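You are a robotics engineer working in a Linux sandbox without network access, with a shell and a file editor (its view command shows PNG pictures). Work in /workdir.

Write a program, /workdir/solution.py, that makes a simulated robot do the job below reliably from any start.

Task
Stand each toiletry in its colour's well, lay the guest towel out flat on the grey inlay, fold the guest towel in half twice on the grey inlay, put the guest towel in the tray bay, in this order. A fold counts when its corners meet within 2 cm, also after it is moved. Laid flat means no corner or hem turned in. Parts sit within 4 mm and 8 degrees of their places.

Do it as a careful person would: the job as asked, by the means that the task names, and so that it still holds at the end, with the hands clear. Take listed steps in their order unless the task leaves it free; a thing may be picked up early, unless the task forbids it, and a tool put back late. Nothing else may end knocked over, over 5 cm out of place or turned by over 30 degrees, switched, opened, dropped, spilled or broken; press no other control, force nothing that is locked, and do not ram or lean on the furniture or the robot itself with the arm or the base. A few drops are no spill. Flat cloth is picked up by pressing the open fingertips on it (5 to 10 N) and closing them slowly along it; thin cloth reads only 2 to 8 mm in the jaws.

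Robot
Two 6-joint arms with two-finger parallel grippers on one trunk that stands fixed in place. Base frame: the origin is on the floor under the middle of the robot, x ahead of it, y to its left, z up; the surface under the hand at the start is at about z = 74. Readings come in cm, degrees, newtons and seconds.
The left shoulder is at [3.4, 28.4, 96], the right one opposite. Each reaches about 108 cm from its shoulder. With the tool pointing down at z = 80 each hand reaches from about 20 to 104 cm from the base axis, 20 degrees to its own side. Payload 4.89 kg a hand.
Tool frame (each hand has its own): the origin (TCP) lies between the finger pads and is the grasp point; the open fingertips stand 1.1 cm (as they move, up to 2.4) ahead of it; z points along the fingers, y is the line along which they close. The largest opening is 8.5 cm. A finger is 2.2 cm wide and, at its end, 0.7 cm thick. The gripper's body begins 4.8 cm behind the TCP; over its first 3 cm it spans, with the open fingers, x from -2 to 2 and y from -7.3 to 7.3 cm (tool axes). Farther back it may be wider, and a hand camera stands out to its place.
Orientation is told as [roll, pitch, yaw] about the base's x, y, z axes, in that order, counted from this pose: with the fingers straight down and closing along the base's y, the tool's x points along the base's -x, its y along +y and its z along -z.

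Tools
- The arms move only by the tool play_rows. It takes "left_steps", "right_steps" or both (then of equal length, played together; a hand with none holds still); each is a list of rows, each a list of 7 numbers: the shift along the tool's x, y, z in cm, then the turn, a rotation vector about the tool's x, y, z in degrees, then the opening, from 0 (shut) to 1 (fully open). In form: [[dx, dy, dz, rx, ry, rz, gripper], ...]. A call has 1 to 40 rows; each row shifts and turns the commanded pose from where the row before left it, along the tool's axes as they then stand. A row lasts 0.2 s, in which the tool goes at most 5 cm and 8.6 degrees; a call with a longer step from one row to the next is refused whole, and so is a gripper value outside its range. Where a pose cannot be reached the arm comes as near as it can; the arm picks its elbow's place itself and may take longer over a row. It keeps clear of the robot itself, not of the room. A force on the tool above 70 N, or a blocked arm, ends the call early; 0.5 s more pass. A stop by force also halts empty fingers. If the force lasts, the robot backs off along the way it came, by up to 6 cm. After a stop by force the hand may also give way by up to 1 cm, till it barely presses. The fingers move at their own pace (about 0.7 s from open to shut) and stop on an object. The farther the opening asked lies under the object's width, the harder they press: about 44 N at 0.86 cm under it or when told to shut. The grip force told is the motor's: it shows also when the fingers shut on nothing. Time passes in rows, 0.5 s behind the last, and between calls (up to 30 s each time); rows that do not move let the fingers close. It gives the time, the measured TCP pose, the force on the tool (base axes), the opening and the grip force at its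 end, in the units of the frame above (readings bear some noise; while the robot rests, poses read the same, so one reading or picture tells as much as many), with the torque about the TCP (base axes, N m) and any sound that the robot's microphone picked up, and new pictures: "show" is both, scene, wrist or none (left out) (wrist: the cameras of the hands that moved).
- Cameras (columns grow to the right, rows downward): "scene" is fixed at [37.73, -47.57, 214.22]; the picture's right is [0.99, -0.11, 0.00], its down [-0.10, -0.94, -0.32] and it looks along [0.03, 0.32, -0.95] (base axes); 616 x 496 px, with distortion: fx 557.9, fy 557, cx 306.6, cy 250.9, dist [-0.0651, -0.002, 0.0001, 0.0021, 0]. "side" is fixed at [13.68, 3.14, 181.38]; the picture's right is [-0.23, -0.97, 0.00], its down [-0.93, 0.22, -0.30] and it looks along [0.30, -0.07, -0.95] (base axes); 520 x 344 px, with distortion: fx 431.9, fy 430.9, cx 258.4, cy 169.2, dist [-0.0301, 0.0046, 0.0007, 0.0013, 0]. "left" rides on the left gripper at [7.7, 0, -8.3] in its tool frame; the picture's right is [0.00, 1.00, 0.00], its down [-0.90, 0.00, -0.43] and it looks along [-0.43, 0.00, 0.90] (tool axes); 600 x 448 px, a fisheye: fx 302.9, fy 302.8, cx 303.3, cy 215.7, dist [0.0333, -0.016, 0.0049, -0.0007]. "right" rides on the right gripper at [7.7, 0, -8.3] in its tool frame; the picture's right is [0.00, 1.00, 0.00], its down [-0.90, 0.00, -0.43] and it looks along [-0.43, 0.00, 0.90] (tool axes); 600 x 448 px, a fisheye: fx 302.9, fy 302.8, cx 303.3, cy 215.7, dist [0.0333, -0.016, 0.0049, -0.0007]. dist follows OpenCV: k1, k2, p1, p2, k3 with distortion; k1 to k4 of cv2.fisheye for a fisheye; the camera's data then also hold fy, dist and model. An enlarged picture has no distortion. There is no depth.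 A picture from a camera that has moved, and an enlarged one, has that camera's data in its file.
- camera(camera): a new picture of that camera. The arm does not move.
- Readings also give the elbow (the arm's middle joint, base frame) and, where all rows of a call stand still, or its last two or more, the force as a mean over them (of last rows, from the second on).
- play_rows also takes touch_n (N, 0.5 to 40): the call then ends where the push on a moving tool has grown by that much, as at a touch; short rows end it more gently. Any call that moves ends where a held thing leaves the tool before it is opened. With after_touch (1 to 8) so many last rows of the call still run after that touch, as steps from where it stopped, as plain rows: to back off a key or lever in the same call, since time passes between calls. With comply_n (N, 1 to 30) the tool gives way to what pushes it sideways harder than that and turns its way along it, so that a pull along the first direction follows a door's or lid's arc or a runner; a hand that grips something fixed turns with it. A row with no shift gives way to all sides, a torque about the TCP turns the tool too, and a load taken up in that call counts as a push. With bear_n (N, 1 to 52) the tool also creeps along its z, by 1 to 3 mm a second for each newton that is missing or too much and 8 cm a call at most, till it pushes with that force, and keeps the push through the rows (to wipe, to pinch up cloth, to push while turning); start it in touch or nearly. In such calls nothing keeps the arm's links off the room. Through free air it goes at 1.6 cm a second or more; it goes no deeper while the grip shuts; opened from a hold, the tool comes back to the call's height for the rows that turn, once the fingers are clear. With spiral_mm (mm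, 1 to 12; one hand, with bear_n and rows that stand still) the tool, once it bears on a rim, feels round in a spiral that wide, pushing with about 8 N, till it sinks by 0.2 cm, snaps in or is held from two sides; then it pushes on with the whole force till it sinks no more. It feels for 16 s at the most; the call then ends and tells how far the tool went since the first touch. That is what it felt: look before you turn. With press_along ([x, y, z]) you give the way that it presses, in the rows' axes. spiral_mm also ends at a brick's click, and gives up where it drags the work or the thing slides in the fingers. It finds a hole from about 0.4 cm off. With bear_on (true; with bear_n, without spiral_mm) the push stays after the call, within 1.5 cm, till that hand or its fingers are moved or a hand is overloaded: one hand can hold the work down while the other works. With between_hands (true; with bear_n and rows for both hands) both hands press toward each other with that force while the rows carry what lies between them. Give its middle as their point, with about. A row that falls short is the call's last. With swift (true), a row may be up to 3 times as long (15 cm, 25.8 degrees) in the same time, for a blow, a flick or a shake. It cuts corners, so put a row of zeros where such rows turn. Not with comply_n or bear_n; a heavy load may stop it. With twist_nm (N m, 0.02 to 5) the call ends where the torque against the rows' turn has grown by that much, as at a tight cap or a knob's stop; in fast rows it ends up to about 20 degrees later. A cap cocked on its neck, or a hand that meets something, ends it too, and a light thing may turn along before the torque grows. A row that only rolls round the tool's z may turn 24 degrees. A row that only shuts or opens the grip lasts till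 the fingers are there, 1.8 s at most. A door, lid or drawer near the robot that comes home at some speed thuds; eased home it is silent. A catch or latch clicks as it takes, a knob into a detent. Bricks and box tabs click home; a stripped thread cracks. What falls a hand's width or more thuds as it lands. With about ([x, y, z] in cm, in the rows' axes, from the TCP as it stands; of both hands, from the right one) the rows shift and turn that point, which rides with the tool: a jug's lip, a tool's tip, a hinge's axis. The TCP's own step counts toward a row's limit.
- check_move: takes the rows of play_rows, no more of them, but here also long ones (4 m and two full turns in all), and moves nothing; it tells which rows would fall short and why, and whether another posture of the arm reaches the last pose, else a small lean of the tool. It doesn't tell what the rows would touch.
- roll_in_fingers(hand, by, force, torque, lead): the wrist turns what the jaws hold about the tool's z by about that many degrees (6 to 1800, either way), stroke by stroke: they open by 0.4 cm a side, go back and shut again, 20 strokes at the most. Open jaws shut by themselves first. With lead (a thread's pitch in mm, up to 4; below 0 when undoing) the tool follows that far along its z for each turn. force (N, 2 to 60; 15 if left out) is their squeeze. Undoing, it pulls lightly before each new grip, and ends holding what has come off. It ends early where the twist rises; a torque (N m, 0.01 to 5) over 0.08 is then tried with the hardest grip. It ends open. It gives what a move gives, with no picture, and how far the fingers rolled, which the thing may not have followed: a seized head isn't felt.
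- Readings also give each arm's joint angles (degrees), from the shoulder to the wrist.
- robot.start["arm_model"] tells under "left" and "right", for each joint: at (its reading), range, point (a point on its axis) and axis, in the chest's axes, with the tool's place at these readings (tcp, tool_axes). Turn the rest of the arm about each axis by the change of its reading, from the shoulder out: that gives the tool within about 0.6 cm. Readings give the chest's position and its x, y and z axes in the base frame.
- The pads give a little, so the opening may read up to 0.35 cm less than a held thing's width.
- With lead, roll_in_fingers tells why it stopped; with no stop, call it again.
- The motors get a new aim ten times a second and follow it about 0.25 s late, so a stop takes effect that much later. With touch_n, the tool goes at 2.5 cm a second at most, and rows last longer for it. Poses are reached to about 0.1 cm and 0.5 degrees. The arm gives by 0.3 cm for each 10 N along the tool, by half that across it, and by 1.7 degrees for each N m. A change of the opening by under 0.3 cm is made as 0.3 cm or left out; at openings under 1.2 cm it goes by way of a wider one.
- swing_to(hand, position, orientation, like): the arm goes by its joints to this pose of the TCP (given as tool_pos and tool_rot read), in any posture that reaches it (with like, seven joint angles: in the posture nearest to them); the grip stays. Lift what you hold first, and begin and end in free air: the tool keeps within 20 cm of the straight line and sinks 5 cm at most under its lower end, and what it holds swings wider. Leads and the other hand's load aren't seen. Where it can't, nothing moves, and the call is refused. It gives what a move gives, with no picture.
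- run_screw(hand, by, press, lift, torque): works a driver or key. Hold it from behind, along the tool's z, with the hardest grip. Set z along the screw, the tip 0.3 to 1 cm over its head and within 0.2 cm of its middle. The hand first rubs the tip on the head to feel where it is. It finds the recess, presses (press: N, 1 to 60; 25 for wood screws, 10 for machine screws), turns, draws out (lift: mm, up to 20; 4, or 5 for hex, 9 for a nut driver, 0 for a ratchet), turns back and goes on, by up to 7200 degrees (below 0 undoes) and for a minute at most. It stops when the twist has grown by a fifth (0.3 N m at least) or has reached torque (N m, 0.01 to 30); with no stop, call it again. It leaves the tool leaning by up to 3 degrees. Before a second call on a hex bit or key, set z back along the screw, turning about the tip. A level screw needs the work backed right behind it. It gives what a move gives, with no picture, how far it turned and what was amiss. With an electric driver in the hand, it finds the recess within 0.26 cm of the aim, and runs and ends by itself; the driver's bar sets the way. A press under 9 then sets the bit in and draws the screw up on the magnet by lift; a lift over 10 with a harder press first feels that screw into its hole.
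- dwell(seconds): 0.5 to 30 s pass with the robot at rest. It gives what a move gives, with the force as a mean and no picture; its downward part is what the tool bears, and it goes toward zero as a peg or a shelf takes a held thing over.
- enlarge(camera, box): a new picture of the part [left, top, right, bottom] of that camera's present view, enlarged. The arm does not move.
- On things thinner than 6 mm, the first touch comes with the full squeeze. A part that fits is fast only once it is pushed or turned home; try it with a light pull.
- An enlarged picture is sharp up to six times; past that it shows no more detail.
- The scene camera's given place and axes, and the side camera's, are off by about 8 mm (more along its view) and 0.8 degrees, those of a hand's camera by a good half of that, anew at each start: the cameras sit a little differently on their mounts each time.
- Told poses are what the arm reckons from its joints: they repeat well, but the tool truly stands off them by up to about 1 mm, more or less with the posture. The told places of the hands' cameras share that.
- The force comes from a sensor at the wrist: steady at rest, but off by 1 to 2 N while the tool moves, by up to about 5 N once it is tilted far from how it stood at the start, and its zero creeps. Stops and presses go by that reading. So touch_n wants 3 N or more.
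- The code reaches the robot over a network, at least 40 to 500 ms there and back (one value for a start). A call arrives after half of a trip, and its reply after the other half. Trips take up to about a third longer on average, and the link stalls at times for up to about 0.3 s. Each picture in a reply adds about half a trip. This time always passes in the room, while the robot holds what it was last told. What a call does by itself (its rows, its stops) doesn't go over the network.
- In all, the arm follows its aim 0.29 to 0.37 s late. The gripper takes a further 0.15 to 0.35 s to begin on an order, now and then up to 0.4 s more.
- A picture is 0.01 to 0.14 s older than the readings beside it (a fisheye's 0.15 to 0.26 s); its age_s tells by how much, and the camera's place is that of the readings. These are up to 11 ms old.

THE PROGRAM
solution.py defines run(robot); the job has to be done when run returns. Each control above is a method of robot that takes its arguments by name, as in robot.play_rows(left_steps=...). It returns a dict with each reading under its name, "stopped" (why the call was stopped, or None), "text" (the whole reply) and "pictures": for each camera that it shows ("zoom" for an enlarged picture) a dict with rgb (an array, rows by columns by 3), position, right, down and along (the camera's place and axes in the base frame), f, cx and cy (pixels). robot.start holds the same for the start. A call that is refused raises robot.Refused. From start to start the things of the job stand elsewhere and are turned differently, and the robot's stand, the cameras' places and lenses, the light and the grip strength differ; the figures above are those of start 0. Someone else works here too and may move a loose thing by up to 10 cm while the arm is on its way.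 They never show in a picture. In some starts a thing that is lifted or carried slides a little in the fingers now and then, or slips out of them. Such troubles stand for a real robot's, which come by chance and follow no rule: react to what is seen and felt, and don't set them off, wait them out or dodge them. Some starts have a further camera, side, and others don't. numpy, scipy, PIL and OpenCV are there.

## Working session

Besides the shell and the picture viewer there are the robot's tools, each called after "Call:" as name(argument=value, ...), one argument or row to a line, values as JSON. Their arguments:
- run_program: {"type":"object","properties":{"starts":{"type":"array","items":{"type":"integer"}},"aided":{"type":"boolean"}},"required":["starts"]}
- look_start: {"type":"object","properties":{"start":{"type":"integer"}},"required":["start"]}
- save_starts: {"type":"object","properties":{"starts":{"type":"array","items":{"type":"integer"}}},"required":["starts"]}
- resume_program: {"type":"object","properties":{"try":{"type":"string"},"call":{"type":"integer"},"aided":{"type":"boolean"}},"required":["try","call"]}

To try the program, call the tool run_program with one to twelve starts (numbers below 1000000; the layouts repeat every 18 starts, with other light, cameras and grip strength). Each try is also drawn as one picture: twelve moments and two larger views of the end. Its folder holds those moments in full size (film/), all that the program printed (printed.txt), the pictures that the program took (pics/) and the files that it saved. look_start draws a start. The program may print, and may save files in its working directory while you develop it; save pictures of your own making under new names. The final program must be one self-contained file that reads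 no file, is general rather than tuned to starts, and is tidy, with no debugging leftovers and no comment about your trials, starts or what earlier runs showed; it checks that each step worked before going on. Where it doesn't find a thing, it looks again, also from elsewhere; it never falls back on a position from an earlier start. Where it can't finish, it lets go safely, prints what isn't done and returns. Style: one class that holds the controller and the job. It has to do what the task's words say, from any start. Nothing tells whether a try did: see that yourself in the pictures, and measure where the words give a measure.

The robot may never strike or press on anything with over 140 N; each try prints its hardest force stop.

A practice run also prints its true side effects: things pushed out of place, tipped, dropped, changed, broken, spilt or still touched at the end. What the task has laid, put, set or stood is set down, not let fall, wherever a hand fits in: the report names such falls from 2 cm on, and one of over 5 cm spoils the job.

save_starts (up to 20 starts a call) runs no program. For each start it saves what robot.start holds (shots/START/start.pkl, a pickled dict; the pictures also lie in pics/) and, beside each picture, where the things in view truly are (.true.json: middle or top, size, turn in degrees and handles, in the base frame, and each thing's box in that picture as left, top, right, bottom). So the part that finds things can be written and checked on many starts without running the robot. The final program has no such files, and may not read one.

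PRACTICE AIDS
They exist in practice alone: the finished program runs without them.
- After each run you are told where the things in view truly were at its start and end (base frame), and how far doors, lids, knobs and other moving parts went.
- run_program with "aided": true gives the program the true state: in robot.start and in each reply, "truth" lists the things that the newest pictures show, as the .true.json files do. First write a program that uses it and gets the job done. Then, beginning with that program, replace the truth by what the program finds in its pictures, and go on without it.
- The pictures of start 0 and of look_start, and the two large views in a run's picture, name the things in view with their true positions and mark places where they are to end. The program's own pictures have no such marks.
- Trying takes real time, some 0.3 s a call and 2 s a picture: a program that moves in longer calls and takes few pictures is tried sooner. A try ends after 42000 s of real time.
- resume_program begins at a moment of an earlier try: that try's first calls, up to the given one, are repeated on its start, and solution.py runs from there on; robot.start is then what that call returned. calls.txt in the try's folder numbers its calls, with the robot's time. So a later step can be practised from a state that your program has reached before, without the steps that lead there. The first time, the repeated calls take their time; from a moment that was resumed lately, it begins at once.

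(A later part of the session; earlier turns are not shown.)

```bash
cd /workdir/dev; python3 sm.py 032
```

```text
032_start0 
  #249 V71 F 15.6,14.0,27.2,13.0 out 6.6 in 2.6 open 0.27 | unf:L.32 unf:R.72 unf:L.40 
  #299 V75 F 24.3,39.7,29.2,44.4 out 2.4 in 3.2 open 0.88 z1.0 mid -0.8,-3.7 | unf:R.00 [lay_out: the right hand has no good hold of the towel] 
  #307 V77 F 28.7,39.6,27.9,43.3 out 1.4 in 2.8 open 0.89 z1.2 mid -0.8,-2.8 | unf:L.72 unf:R.23 [lay_out: the towel was not held by opposite corners] 
  #343 V80 F 16.0,45.4,0.0,50.5 out 7.7 in 1.9 open 0.41 | unf:L.88 unf:R.40 [lay_out: the towel was not held by opposite corners] 
  #377 V83 F 14.9,46.3,0.0,50.9 out 8.2 in 0.4 open 0.38 | unf:R.32 [lay_out: stopped in row 15 (right hand): the held thing left the tool; the commanded pose is now the] 
  #386 V85 F 9.5,33.6,0.0,33.9 out 5.5 in 0.2 open 0.26 | [AssertionError]
032_start1 
  #228 V69 F 29.2,0.0,29.2,0.0 out 11.6 in 0.2 open 0.26 | unf:L.43 [lay_out: stopped in row 4 (left hand): the held thing left the tool; the commanded pose is now the m] 
  #237 V71 F 28.5,0.0,28.5,0.0 out 11.7 in 0.0 open 0.26 | unf:L.56 [lay_out: stopped in row 12 (left hand): the held thing left the tool; the commanded pose is now the ] 
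  #246 V73 F 27.9,10.7,28.8,0.0 out 9.4 in 0.6 open 0.3 | unf:L.63 unf:R.00 [lay_out: the right hand has no good hold of the towel] 
  #265 V76 F 0.0,31.1,23.0,30.6 out 4.2 in 0.3 open 0.37 | unf:L.89 [lay_out: the towel does not trail out] [move: the left arm fell short] 
  #283 V79 F 0.0,27.6,14.8,22.2 out 9.8 in 2.0 top: -1.9,2.6 1.9,-1.7 | unf:L.96 [lay_out: the towel does not trail out] [move: the left arm fell short] 
  #301 V82 F 12.7,19.2,22.3,18.0 out 4.6 in 4.4 open 0.23 | [AssertionError]
032_start2 [advance_a_toiletry: no toiletry can be reached] [advance_a_toiletry: no toiletry can be reached] [advance_a_toiletry: no toiletry can be reached] [advance_a_toiletry: no toiletry can be reached] [advance_a_toiletry: no toiletry can be reached] [advance_a_toiletry: no toiletry can be reached] [advance_a_toiletry: no toiletry can be reached] [advance_a_toiletry: no toiletry can be reached] [advance_a_toiletry: no toiletry can be reached] [advance_a_toiletry: no toiletry can be reached] [advance_a_toiletry: no toiletry can be reached] [advance_a_toiletry: no toiletry can be reached] [advance_a_toiletry: no toiletry can be reached] [advance_a_toiletry: no toiletry can be reached] [advance_a_toiletry: no toiletry can be reached] [advance_a_toiletry: no toiletry can be reached] [advance_a_toiletry: no toiletry can be reached]
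032_start3 [advance_a_toiletry: the green toiletry is not where it was] 
  #248 V76 F 24.9,14.2,20.2,10.8 out 4.1 in 0.4 open 0.27 | unf:L.68 unf:R.41 unf:L.51 
  #298 V80 F 28.1,44.2,28.9,44.9 out 1.4 in 0.8 open 0.99 z0.7 mid -0.9,-1.3 | lay:L.41R.44 
  #317 V82 F 28.9,44.3,28.3,45.2 out 1.0 in 0.6 open 1.0 z1.0 mid -2.2,0.2 | lay:L.51R.41 
  #336 V84 T 29.0,44.4,28.8,44.8 out 0.6 in 0.6 open 1.0 z1.2 mid -1.3,-0.4 | 
  #339 V86 F 29.0,44.5,28.4,44.7 out 0.8 in 0.6 open 1.0 z1.2 mid -1.3,-0.4 | [RuntimeError: the towel does not lie square on the inlay]
032_start4 [advance_a_toiletry: stopped in row 6 (left hand): the arm was blocked (forearm on something outside)] [advance_a_toiletry: stopped in row 3 (left hand): the arm was blocked (forearm on something outside)] [advance_a_toiletry: stopped in row 3 (left hand): the arm was blocked (forearm on something outside)] [advance_a_toiletry: stopped in row 3 (left hand): the arm was blocked (forearm on something outside)] [advance_a_toiletry: the left arm fell short] [advance_a_toiletry: stopped in row 2 (left hand): the arm was blocked (forearm on something outside)] [advance_a_toiletry: the left arm fell short] [advance_a_toiletry: the left arm fell short] [advance_a_toiletry: stopped in row 2 (left hand): the arm was blocked (forearm on something outside)] [advance_a_toiletry: the left arm fell short] [advance_a_toiletry: stopped in row 2 (left hand): the arm was blocked (forearm on something outside)] [advance_a_toiletry: the left arm fell short] [advance_a_toiletry: stopped in row 2 (left hand): the arm was blocked (forearm on something outside)] [advance_a_toiletry: the left arm fell short] [advance_a_toiletry: stopped in row 2 (left hand): the arm was blocked (forearm on something outside)] [advance_a_toiletry: the left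 arm fell short] [advance_a_toiletry: stopped in row 2 (left hand): the arm was blocked (forearm on something outside)] [advance_a_toiletry: the left arm fell short] [advance_a_toiletry: stopped in row 2 (left hand): the arm was blocked (forearm on something outside)]
032_start6 [advance_a_toiletry: stopped in row 18 (left hand): the held thing left the tool; the commanded pose ] 
  #235 V74 F 25.2,13.7,20.8,9.1 out 4.1 in 0.3 open 0.26 | unf:L.41 unf:R.78 unf:L.44 
  #293 V78 F 28.6,43.8,29.3,44.6 out 1.4 in 1.0 open 0.98 z0.7 mid -0.4,-2.9 | unf:R.33 [lay_out: stopped in row 20 (right hand): the held thing left the tool; the commanded pose is now the] 
  #302 V80 F 23.9,27.1,22.0,6.4 out 4.4 in 1.0 open 0.32 | unf:L.85 unf:R.52 [lay_out: the towel was not held by opposite corners] 
  #346 V83 F 0.0,43.0,33.2,43.6 out 11.1 in 0.8 open 0.64 | unf:L.85 unf:R.41 unf:L.70 
  #398 V87 T 29.1,44.5,29.2,44.6 out 1.0 in 0.4 open 1.0 z0.9 mid -2.0,-1.3 | 
  #401 V89 T 29.1,44.5,29.3,44.6 out 0.8 in 0.4 open 1.0 z0.9 mid -2.0,-1.3 | tak:L.30R.41 [move: the left arm fell short] [RuntimeError: the left arm fell short]
032_start7 
  #253 V71 F 18.1,8.8,27.3,14.1 out 7.0 in 2.8 open 0.26 | unf:L.59 unf:R.72 unf:L.32 
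  #301 V75 F 27.7,42.2,29.0,44.8 out 2.0 in 1.2 open 0.97 z1.0 mid -1.1,-3.4 | unf:R.00 [lay_out: the right hand has no good hold of the towel] 
  #309 V77 F 29.0,43.4,28.0,43.4 out 0.8 in 0.6 open 0.95 z0.9 mid -1.8,-2.9 | unf:L.68 unf:R.68 unf:L.36 
  #361 V81 T 28.8,44.0,29.4,45.1 out 1.0 in 0.8 open 1.0 z0.9 mid -2.0,-1.2 | 
  #364 V83 T 28.9,43.9,29.2,45.2 out 1.0 in 0.8 open 1.0 z0.9 mid -2.0,-1.2 | tak:L.00R.36 [pinch: the left hand has no good hold of the towel] 
  #371 V85 F 28.2,43.1,28.9,43.2 out 1.2 in 0.4 open 0.97 z0.8 mid -2.0,-0.9 | [RuntimeError: the towel does not lie square on the inlay]
032_start8 [advance_a_toiletry: the blue toiletry is not where it was] [advance_a_toiletry: stopped in row 5 (left hand): the arm was blocked (forearm on something outside)] [advance_a_toiletry: stopped in row 3 (left hand): the arm was blocked (forearm on something outside)] [advance_a_toiletry: stopped in row 3 (left hand): the arm was blocked (forearm on something outside)] [advance_a_toiletry: stopped in row 3 (left hand): the arm was blocked (forearm on something outside)] [advance_a_toiletry: stopped in row 3 (left hand): the arm was blocked (forearm on something outside)] [advance_a_toiletry: the left arm fell short] [advance_a_toiletry: stopped in row 2 (left hand): the arm was blocked (forearm on something outside)] [advance_a_toiletry: the left arm fell short] [advance_a_toiletry: stopped in row 2 (left hand): the arm was blocked (forearm on something outside)] [advance_a_toiletry: the left arm fell short] [advance_a_toiletry: stopped in row 2 (left hand): the arm was blocked (forearm on something outside)] [advance_a_toiletry: the left arm fell short] [advance_a_toiletry: stopped in row 2 (left hand): the arm was blocked (forearm on something outside)] [advance_a_toiletry: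 the left arm fell short] [advance_a_toiletry: stopped in row 2 (left hand): the arm was blocked (forearm on something outside)] [advance_a_toiletry: the left arm fell short] [advance_a_toiletry: stopped in row 2 (left hand): the arm was blocked (forearm on something outside)] [advance_a_toiletry: the left arm fell short] [advance_a_toiletry: stopped in row 2 (left hand): the arm was blocked (forearm on something outside)]
```

```bash
cd /workdir/dev; wc -l p*.py w_*.py; cat p0_head.py
```

```text
  474 p0_head.py
  244 p1_find.py
  330 p2_bottles.py
  339 p3_towel.py
    6 w_a.py
    4 w_b.py
   20 w_collect.py
   79 w_dev.py
   37 w_f.py
   58 w_g.py
   14 w_k.py
    4 w_u.py
   21 w_v.py
   24 w_x.py
 1654 total
"""Stands the toiletries in their wells, then spreads, folds and stows the guest towel.

Lengths are in cm, angles in degrees, forces in newtons. Places are told in the table frame: the
base's axes, with the origin on the middle of the grey inlay. A pose is a pair (place, tool axes).
"""
from collections import namedtuple
from itertools import product
from types import SimpleNamespace

import cv2
import numpy as np
from scipy import ndimage
from scipy.optimize import least_squares, minimize
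from scipy.spatial.transform import Rotation

# The robot.
HANDS = ("left", "right")
SIDE = {"left": 1, "right": -1}
OTHER = {"left": "right", "right": "left"}
OPEN = 8.5
ROW_SECONDS = 0.2
UP = np.array([0.0, 0.0, 1.0])
FINGERS_DOWN = np.diag([-1.0, 1.0, -1.0])
CAMERA_BOX = np.array(list(product((6.0, 7.5, 9.0, 10.2), (-2.2, -0.7, 0.7, 2.2), (-7.6, -9.6, -11.6))))

# The work station.
TABLE_HEIGHT = 74.0
INLAY_HALF = np.array([19.0, 25.0])
FRONT_EDGE, LEFT_WALL, RIGHT_WALL = -22.0, 55.5, -61.5
BOARD_TOP = 0.9

# Maps of the table top: rows run along x, columns along y.
CELL = 0.2
MAP_CORNER = np.array([-30.0, -64.0])
MAP_SHAPE = (380, 610)
PATCH = 160
CIRCLE = np.array([(np.cos(angle), np.sin(angle)) for angle in np.radians(np.arange(0, 360, 15))])

# The toiletries. A colour is a hue, its spread, and its least strength before grey and before wood.
Colour = namedtuple("Colour", "hue spread on_grey on_wood")
Kind = namedtuple("Kind", "radius height colour")
TOILETRIES = {
    "green": Kind(1.5, 4.8, Colour(-136, 30, 0.17, 0.17)),
    "yellow": Kind(1.2, 7.2, Colour(-80, 12, 0.30, 0.55)),
    "purple": Kind(1.8, 5.6, Colour(58, 24, 0.17, 0.17)),
    "pink": Kind(1.3, 6.8, Colour(8, 22, 0.13, 0.15)),
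    "blue": Kind(1.6, 7.0, Colour(143, 28, 0.22, 0.18)),
    "orange": Kind(1.4, 7.6, Colour(-47, 18, 0.30, 0.60)),
}
CAP_HEIGHT, CAP_SHARE = 1.5, 0.58
LABEL_BELOW_SHOULDER = np.array([2.35, 0.5])
SQUEEZE, RELEASE_SLACK = 0.9, 1.2
Bottle = namedtuple("Bottle", "name foot axis")

# The tray, from its middle. The wells lie along its x in the order of TOILETRIES.
TRAY_HALF, TRAY_TOP, TRAY_FLOOR = np.array([15.0, 13.5]), 2.2, 0.6
WELL_X = {name: 4.9 * (index - 2.5) for index, name in enumerate(TOILETRIES)}
WELL_Y, WELL_PLAY, TAG_Y, TAG_HALF = -8.5, 0.08, -11.9, np.array([1.0, 1.3])
BAY_Y, BAY_HALF = 3.4, np.array([14.3, 9.4])
OVER_WELLS = (-1, -48, 20, 90, 24)

# The towel.
TOWEL_LONG, LAYER, HEAP_HEIGHT, RIDGE_INSET = 45.0, 0.6, 7.0, 3.7
TOWEL_COLOUR = Colour(3, 24, 0.16, 0.16)
Corner = namedtuple("Corner", "tip inward hems flaw short_hem_right")
Quad = namedtuple("Quad", "near_right far_right far_left near_left")
Grasp = namedtuple("Grasp", "spot axes inward")

# How the towel lies before each of its three moves, and how both hands take its edge for that.
Style = namedtuple("Style", "layers size play edge inset depth opening lean splay")
FIRST_FOLD = Style(1, (29.8, 44.8), 1.1, ("near_right", "far_right"), 1.3, 2.8, 3.9, 0, 0)
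SECOND_FOLD = Style(2, (30.0, 21.7), 2.2, ("far_left", "far_right"), 1.8, -3.2, 4.6, -10, 0)
CARRY = Style(4, (15.0, 22.3), 2.2, ("far_left", "far_right"), 2.8, -3.5, 5.0, -25, 13)


def unit(vector):
    vector = np.asarray(vector, float)
    return vector / (np.linalg.norm(vector, axis=-1, keepdims=True) + 1e-12)


def span(a, b):
    return np.linalg.norm(np.subtract(a, b), axis=-1)


def wrap(angle, period=360):
    return (angle + period / 2) % period - period / 2


def bearing(vector):
    return np.degrees(np.arctan2(vector[1], vector[0]))


def turn(axis, angle):
    return Rotation.from_rotvec(unit(axis) * np.radians(angle)).as_matrix()


def raised(points, height):
    """Points of the table's plane, put at a height."""
    points = np.asarray(points, float)[..., :2]
    return np.concatenate([points, np.full_like(points[..., :1], height)], -1)


def attitude(yaw=0.0, pitch=0.0):
    """Tool axes: fingers down, swung toward the hand's camera by pitch, then turned by yaw."""
    return turn(UP, yaw) @ turn([0, 1, 0], pitch) @ FINGERS_DOWN


def tip_ahead(opening):
    """How far the fingertips stand ahead of the TCP."""
    return np.sqrt(5.75 ** 2 - (opening / 2 - 0.57) ** 2) - 3.3


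def rectangle(middle, half):
    return np.array([[-1, -1], [1, -1], [1, 1], [-1, 1]]) * half + middle


def placed(frame, points):
    """Table places of points that are given in a frame (x, y, yaw)."""
    return np.asarray(points) @ turn(UP, frame[2])[:2, :2].T + frame[:2]


def to_cells(points):
    return (np.asarray(points)[..., :2] - MAP_CORNER) / CELL


def from_cells(cells):
    return np.asarray(cells) * CELL + MAP_CORNER


def map_value(grid, points):
    cells = np.clip(np.rint(to_cells(points)).astype(int), 0, np.subtract(MAP_SHAPE, 1))
    return grid[cells[..., 0], cells[..., 1]]


def map_polygon(points):
    """The convex hull of the points as a mask on the map."""
    hull = cv2.convexHull(np.rint(to_cells(points).reshape(-1, 2)[:, ::-1] * 16).astype(np.int32))
    return cv2.fillConvexPoly(np.zeros(MAP_SHAPE, np.uint8), hull, 1, shift=4) > 0


def distance_from(mask):
    return cv2.distanceTransform(np.uint8(~mask), cv2.DIST_L2, 5) * CELL


def grown(mask, by):
    """A mask on the map, widened or (below zero) narrowed."""
    return distance_from(mask) <= by if by >= 0 else distance_from(~mask) > -by


def largest_part(mask):
    labels, count = ndimage.label(mask)
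    return labels == 1 + np.argmax(np.bincount(labels.ravel())[1:]) if count else mask


def sample(image, pixels):
    flat = pixels.reshape(-1, pixels.shape[-2], 2).astype(np.float32)
    values = cv2.remap(image, flat, None, cv2.INTER_LINEAR)
    return values.reshape(pixels.shape[:-1] + image.shape[2:])


def tint(rgb):
    """Hue and strength of colours that are told relative to the inlay's grey."""
    red, green, blue = np.moveaxis(np.log(np.maximum(rgb, 1e-3)), -1, 0)
    return np.degrees(np.arctan2(blue - green, red - green)), np.hypot(red - green, blue - green)


def descend(cost, start, steps):
    """The nearest minimum of a cost, sought with first steps of the given sizes."""
    simplex = np.vstack([np.zeros(len(steps)), np.eye(len(steps))])
    options = dict(initial_simplex=simplex, xatol=0.06, fatol=np.inf, maxfev=200)
    return start + steps * minimize(lambda x: cost(start + steps * x), simplex[0],
                                    method="Nelder-Mead", options=options).x


def require(condition, complaint):
    """Ends the present step, which its caller may try anew."""
    if not condition:
        raise RuntimeError(complaint)


class Housekeeper:
    """The controller of both arms, and the job."""

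    def __init__(self, robot):
        self.robot = robot
        self.reading = robot.start
        hands_middle = np.mean([robot.start[hand + "_tool_pos"] for hand in HANDS], axis=0)
        self.origin = raised(hands_middle, TABLE_HEIGHT)
        self.opening = {hand: OPEN for hand in HANDS}
        self.mount_error = {hand: np.zeros(6) for hand in HANDS}
        self.grey = {hand: np.full(3, 170.0) for hand in HANDS}
        self.map_points = from_cells(np.moveaxis(np.indices(MAP_SHAPE), 0, -1))
        self.towel = np.zeros(MAP_SHAPE, bool)
        self.stripes = np.zeros(MAP_SHAPE, bool)
        self.board = np.zeros(MAP_SHAPE, bool)
        self.clutter = np.zeros(MAP_SHAPE, bool)
        self.inlay = map_polygon(rectangle([0, 0], INLAY_HALF))
        self.tray = None
        self.bottles = {}
        self.seated = set()
        self.held = dict.fromkeys(HANDS)
        self.setbacks = dict.fromkeys(TOILETRIES, 0)
        self.relays = self.variety = 0
        self.chance = np.random.default_rng(0)

    # ---------------------------------------------------------------- moving

    def pose(self, hand):
        axes = Rotation.from_euler("xyz", self.reading[hand + "_tool_rot"], degrees=True)
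        return self.reading[hand + "_tool_pos"] - self.origin, axes.as_matrix() @ FINGERS_DOWN

    def width(self, hand):
        return self.reading[hand + "_grip_width"]

    def force(self, hand):
        return np.array(self.reading[hand + "_wrist_force"])

    def arm(self, hand, place, axes):
        """The arm's posture for a pose: heading, stretch, wrist angles and the wrist's housings."""
        base = np.add(self.robot.start["arm_model"][hand]["point"][0],
                      self.reading["chest position"]) - self.origin
        wrist = place - 24.2 * axes[:, 2]
        offset = np.arcsin(13.4 / max(span(wrist[:2], base[:2]), 14.0))
        heading = bearing(wrist - base) + SIDE[hand] * np.degrees(offset)
        across = turn(UP, heading)[:, 1]
        ahead = unit(np.cross(axes[:, 2], across))
        knee = wrist - 10.0 * ahead
        outward = SIDE[hand] * across
        housings = np.array([wrist, knee, knee + 13.4 * outward])
        return SimpleNamespace(
            heading=heading,
            stretch=span(housings[2], base),
            bend=np.degrees(np.arcsin(np.clip(axes[:, 2] @ outward, -1, 1))),
            roll=np.degrees(np.arctan2(-axes[:, 1] @ ahead, -axes[:, 0] @ ahead)),
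            housings=housings,
            wall=min(LEFT_WALL - housings[:, 1].max(), housings[:, 1].min() - RIGHT_WALL))

    def coordinates(self, hand, place, axes):
        """A pose as place, lean and yaw; between such, the wrist stays inside its range."""
        place = np.asarray(place, float)
        lean = unit(np.cross(-UP, axes[:, 2])) * np.arccos(np.clip(-axes[2, 2], -1, 1))
        yaw = bearing(Rotation.from_rotvec(-lean).apply(-axes[:, 0]))
        heading = self.arm(hand, place, axes).heading
        return np.array([*place, *np.degrees(lean[:2]), heading + wrap(yaw - heading)])

    @staticmethod
    def pose_at(coordinates):
        lean = Rotation.from_rotvec(np.radians([*coordinates[3:5], 0.0])).as_matrix()
        return coordinates[:3], lean @ attitude(coordinates[5])

    def play(self, rows, **options):
        """Plays rows whose last number is the opening in cm. Returns why they stopped, if so."""
        for first in range(0, len(next(iter(rows.values()))), 40):
            steps = {hand + "_steps": [[*map(float, row[:6]), float(row[6]) / OPEN]
                                       for row in rows[hand][first:first + 40]] for hand in rows}
            self.reading = self.robot.play_rows(**steps, **options)
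            if self.reading["stopped"]:
                break
        return self.reading["stopped"]

    def move(self, *waypoints, speed=22.0, smooth=2, **options):
        """Goes through waypoints, each a dict of poses by hand. Tells whether a touch ended it."""
        hands = list(waypoints[0])
        path = [np.array([self.coordinates(hand, *self.pose(hand)) for hand in hands])]
        for waypoint in waypoints:
            require(all(self.arm(hand, *waypoint[hand]).wall > 6.2 for hand in hands), "a wall is in the way")
            goal = np.array([self.coordinates(hand, *waypoint[hand]) for hand in hands])
            count = max(span(goal[:, :3], path[-1][:, :3]).max() / (speed * ROW_SECONDS),
                        span(goal[:, 3:], path[-1][:, 3:]).max() / 7.5, 1)
            path += list(np.linspace(path[-1], goal, int(np.ceil(count)) + 1)[1:])
        path = path[:1] * (smooth - 1) + path + path[-1:] * (smooth - 1)
        path = [np.mean(path[i:i + smooth], axis=0) for i in range(len(path) - smooth + 1)]
        rows = {hand: [] for hand in hands}
        while len(path) > 1:
            steps = [self.step(self.pose_at(a), self.pose_at(b)) for a, b in zip(*path[:2])]
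            if max(np.linalg.norm(step[3:]) for step in steps) > 8.5:
                path.insert(1, (path[0] + path[1]) / 2)
                continue
            path.pop(0)
            for hand, step in zip(hands, steps):
                rows[hand].append([*step, self.opening[hand]])
        stopped = self.play(rows, **options)
        require(not stopped or "touch_n" in options and "left the tool" not in stopped, stopped)
        for hand in [] if stopped else hands:
            miss = self.step(self.pose(hand), waypoints[-1][hand])
            require(span(miss[:3], 0) < 1 and span(miss[3:], 0) < 5, f"the {hand} arm fell short")
        return bool(stopped)

    @staticmethod
    def step(start, end):
        turning = Rotation.from_matrix(start[1].T @ end[1]).as_rotvec()
        return np.array([*(start[1].T @ (end[0] - start[0])), *np.degrees(turning)])

    def shift(self, hands, by, **options):
        poses = {hand: self.pose(hand) for hand in hands}
        return self.move({hand: (place + by, axes) for hand, (place, axes) in poses.items()},
                         **options)

    def grip(self, hands, opening, rows=1):
        steps = {hand: [[0] * 6 + [width] for width in
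                        np.linspace(self.opening[hand], opening, rows + 1)[1:]] for hand in hands}
        self.opening.update(dict.fromkeys(hands, opening))
        self.play(steps)

    def rest(self, rows=2):
        self.play({hand: [[0] * 6 + [self.opening[hand]]] * rows for hand in HANDS})

    @staticmethod
    def gripper_shape(opening):
        """Points on the gripper in the tool frame, by finger, section and point."""
        tip, half = tip_ahead(opening), opening / 2
        cuts = np.array([(tip, 1.1, half, half + 0.75), (tip - 3.7, 1.15, half, half + 1.5),
                         (tip - 4.6, 1.95, half - 0.2, half + 3.1),
                         (-7.8, 2.0, 0.0, 5.6 + 0.4 * half), (-10.0, 3.6, 0.0, 4.6 + 0.3 * half),
                         (-22.0, 3.8, 0.0, 3.8)])
        z, wide, inner, outer = np.linspace(cuts[:-1], cuts[1:], 7).transpose(2, 1, 0)
        outline = list(product((-1, 0, 1), (0, 0.33, 0.67, 1)))
        return np.array([np.concatenate(
            [np.stack([x * wide, side * (inner + y * (outer - inner)), z], -1) for x, y in outline],
            axis=1) for side in (1, -1)])

    # ---------------------------------------------------------------- seeing

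    def look(self, hand):
        return self.view_of(hand, self.robot.camera(camera=hand)["pictures"][hand])

    def view_of(self, hand, picture):
        """A picture with its camera's true place, what the fingers leave free, and true colours."""
        view = SimpleNamespace(hand=hand, picture=picture)
        self.mount(view, self.mount_error[hand])
        raw = cv2.GaussianBlur(picture["rgb"].astype(np.float32), (0, 0), 0.7) + 4
        free = np.zeros(raw.shape[:2], np.uint8)
        cv2.circle(free, (int(picture["cx"]), int(picture["cy"])), 335, 1, -1)
        place, axes = self.pose(hand)
        free[int(self.project(view, place + axes @ [3.7, 0, -6.0])[1]):] = 0
        for finger in self.gripper_shape(self.width(hand)):
            for section in finger[:3]:
                pixels = self.project(view, place + section @ axes.T).astype(np.int32)
                cv2.fillConvexPoly(free, cv2.convexHull(pixels), 0)
        view.free = cv2.erode(free, np.ones((7, 7)), borderValue=0).astype(np.float32)
        inlay = np.mgrid[-17:17:0.5, -23:20:0.5].transpose(1, 2, 0)
        pixels = self.project(view, raised(inlay, 0))
        colours = sample(raw, pixels)[sample(view.free, pixels) > 0.99]
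        colours = colours[colours.min(axis=1) > 60]
        redness = np.log(colours[:, 0] / colours[:, 1])
        if len(colours) > 600 and np.percentile(redness, 8) < 0.12:
            self.grey[hand] = np.median(colours[redness < np.percentile(redness, 8) + 0.05], axis=0)
        view.rgb = (raw / self.grey[hand]).astype(np.float32)
        behind = self.locate(view, np.indices(free.shape[::-1]).T, 0)
        on_grey = (np.abs(behind[..., :2]) < INLAY_HALF - 0.4).all(axis=-1)
        on_grey |= map_value(grown(self.board, -1), behind)
        view.colours = {name: self.likeness(view.rgb, kind.colour, on_grey) * view.free
                        for name, kind in TOILETRIES.items()}
        return view

    @staticmethod
    def likeness(rgb, colour, on_grey=True):
        """From 0 to 1, how well pixels agree with a colour."""
        hue, strength = tint(rgb)
        least = np.where(on_grey, colour.on_grey, colour.on_wood).astype(np.float32)
        return (np.clip((colour.spread - np.abs(wrap(hue - colour.hue))) / 6 + 0.5, 0, 1)
                * np.clip(2.5 * strength / least - 2, 0, 1) * (rgb.max(axis=-1) > 0.16))

    def mount(self, view, error):
        told = np.column_stack([view.picture[key] for key in ("right", "down", "along")])
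        view.place = view.picture["position"] + told @ error[:3] - self.origin
        view.axes = told @ Rotation.from_rotvec(np.radians(error[3:])).as_matrix()

    @staticmethod
    def project(view, points):
        lens = view.picture
        local = (points - view.place) @ view.axes
        off_axis = np.hypot(local[..., 0], local[..., 1]) + 1e-9
        angle = np.minimum(np.arctan2(off_axis, local[..., 2]), 1.5)
        scale = angle * np.polyval([*lens["dist"][::-1], 1], angle ** 2) / off_axis
        return (lens["cx"], lens["cy"]) + local[..., :2] * scale[..., None] * (lens["f"], lens["fy"])

    @staticmethod
    def locate(view, pixels, height):
        """Where the rays of pixels meet a level plane."""
        lens = view.picture
        flat = (np.asarray(pixels, float) - (lens["cx"], lens["cy"])) / (lens["f"], lens["fy"])
        angle = bent = np.linalg.norm(flat, axis=-1, keepdims=True) + 1e-9
        for _ in range(5):
            angle = bent / np.polyval([*lens["dist"][::-1], 1], angle ** 2)
        rays = np.concatenate([flat / bent * np.sin(angle), np.cos(angle)], -1) @ view.axes.T
        return view.place + rays * (height - view.place[2]) / np.minimum(rays[..., 2:], -1e-3)

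    def top_view(self, views, height):
        """The map's colours, each from the steepest view of it, and the mask of what is seen."""
        points = raised(self.map_points, height)
        rgb, best = np.ones(MAP_SHAPE + (3,), np.float32), np.full(MAP_SHAPE, 0.5)
        for view in views:
            pixels = self.project(view, points)
            steep = unit(view.place - points)[..., 2] * (sample(view.free, pixels) > 0.99)
            rgb[steep > best] = sample(view.rgb, pixels)[steep > best]
            best = np.maximum(best, steep)
        return rgb, best > 0.5

    def find_inlay(self, views):
        """Moves the origin to the grey rectangle in the wood. Tells whether there is one."""
        rgb, seen = self.top_view(views, 0)
        warmth = np.clip(np.log(rgb[..., 0] / rgb[..., 2]) - 0.22, -0.2, 0.2)
        warmth *= seen & (rgb.min(axis=-1) > 0.3)
        inner = np.pad(np.zeros(np.rint(2 * INLAY_HALF / CELL).astype(int) - 20), 10,
                       constant_values=-1)
        pattern = np.pad(inner, 10, constant_values=1).astype(np.float32)
        match = cv2.filter2D(warmth, -1, pattern / np.abs(pattern).sum(),
                             borderType=cv2.BORDER_CONSTANT)
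        if match.max() < 0.05:
            return False
        self.origin = self.origin + raised(self.map_points[match == match.max()][0], 0)
        return True

    def inlay_edges(self, view, middle, yaw, reach):
        """Pixels on the inlay's rim, each with that side's normal and the pixels per cm across."""
        found = []
        across = np.arange(-reach - 0.8, reach + 0.81, 0.05)
        for normal in np.array([[1, 0], [-1, 0], [0, 1], [0, -1]]):
            length = INLAY_HALF @ np.abs(normal[::-1]) - 1
            along = np.arange(-length, length, 0.1)[:, None, None] * normal[::-1]
            points = raised(normal * INLAY_HALF + along + across[:, None] * normal, 0)
            pixels = self.project(view, points @ turn(UP, yaw).T + raised(middle, 0))
            colours = ndimage.uniform_filter1d(sample(view.rgb, pixels), 5, axis=0)[2::5]
            slopes = ndimage.gaussian_filter1d(colours[..., 0] - colours[..., 2], 3, order=1)
            for line, colour, slope in zip(pixels[2::5], colours, slopes):
                k = 16 + np.argmax(slope[16:-16])
                if colour[k - 14:k + 15].min() < 0.25 or slope[k] <= max(slope[k - 1], slope[k + 1]):
                    continue
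                red, green, blue = np.log(colour[k + 10] / colour[k - 10])
                if red - blue > 0.25 and 0.3 < (green - blue) / (red - blue) < 0.9 > abs(green) * 3:
                    low, peak, high = slope[k - 1:k + 2]
                    stride = line[k + 1] - line[k]
                    pixel = line[k] + stride * (high - low) / (4 * peak - 2 * low - 2 * high)
                    found.append([*pixel, *normal, np.linalg.norm(stride) / 0.05])
        return np.reshape(found, (-1, 5))

    def fit_mount(self, views):
        """Fits a hand camera's mounting error and the inlay's middle to the inlay's rim."""
        def misfit(guess):
            parts = [guess[:6], guess[9:]]
            for view, edge in zip(views, edges):
                self.mount(view, guess[:6])
                points = self.locate(view, edge[:, :2], 0) - raised(guess[6:8], 0)
                out = ((points @ turn(UP, guess[8]))[:, :2] * edge[:, 2:4]).sum(axis=1)
                parts.append((out - np.abs(edge[:, 2:4]) @ INLAY_HALF) * edge[:, 4] - guess[9])
            return np.concatenate(parts)

        best = np.zeros(10)
        for reach in (2.2, 0.6):
            for view in views:
                self.mount(view, best[:6])
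            edges = [self.inlay_edges(view, best[6:8], best[8], reach) for view in views]
            fit = least_squares(misfit, best, loss="soft_l1", f_scale=0.3)
            best = fit.x
        require(len(fit.fun) > 200 and np.median(np.abs(fit.fun)) < 0.8, "the inlay is not clear")
        return best[:6], best[6:8]

    def calibrate(self, height):
        """Finds the inlay, and from several views of it how the cameras sit on the hands."""
        def both_look(x, y, z, yaw, pitch):
            self.move({hand: ([x, side * y, z], attitude(side * yaw, pitch))
                       for hand, side in SIDE.items()})
            return [self.look(hand) for hand in HANDS]

        views = both_look(0, 20, height, 0, 15)
        require(self.find_inlay(views), "the inlay is not in sight")
        for station in ((-1, 17, 26, 70, 35), (-12, 18, 16, 0, 10), (-1, 21, 26, -80, 10)):
            views += both_look(*station)
        middles = []
        for hand in HANDS:
            self.mount_error[hand], middle = self.fit_mount([v for v in views if v.hand == hand])
            middles.append(middle)
        self.origin = self.origin + raised(np.mean(middles, axis=0), 0)
```

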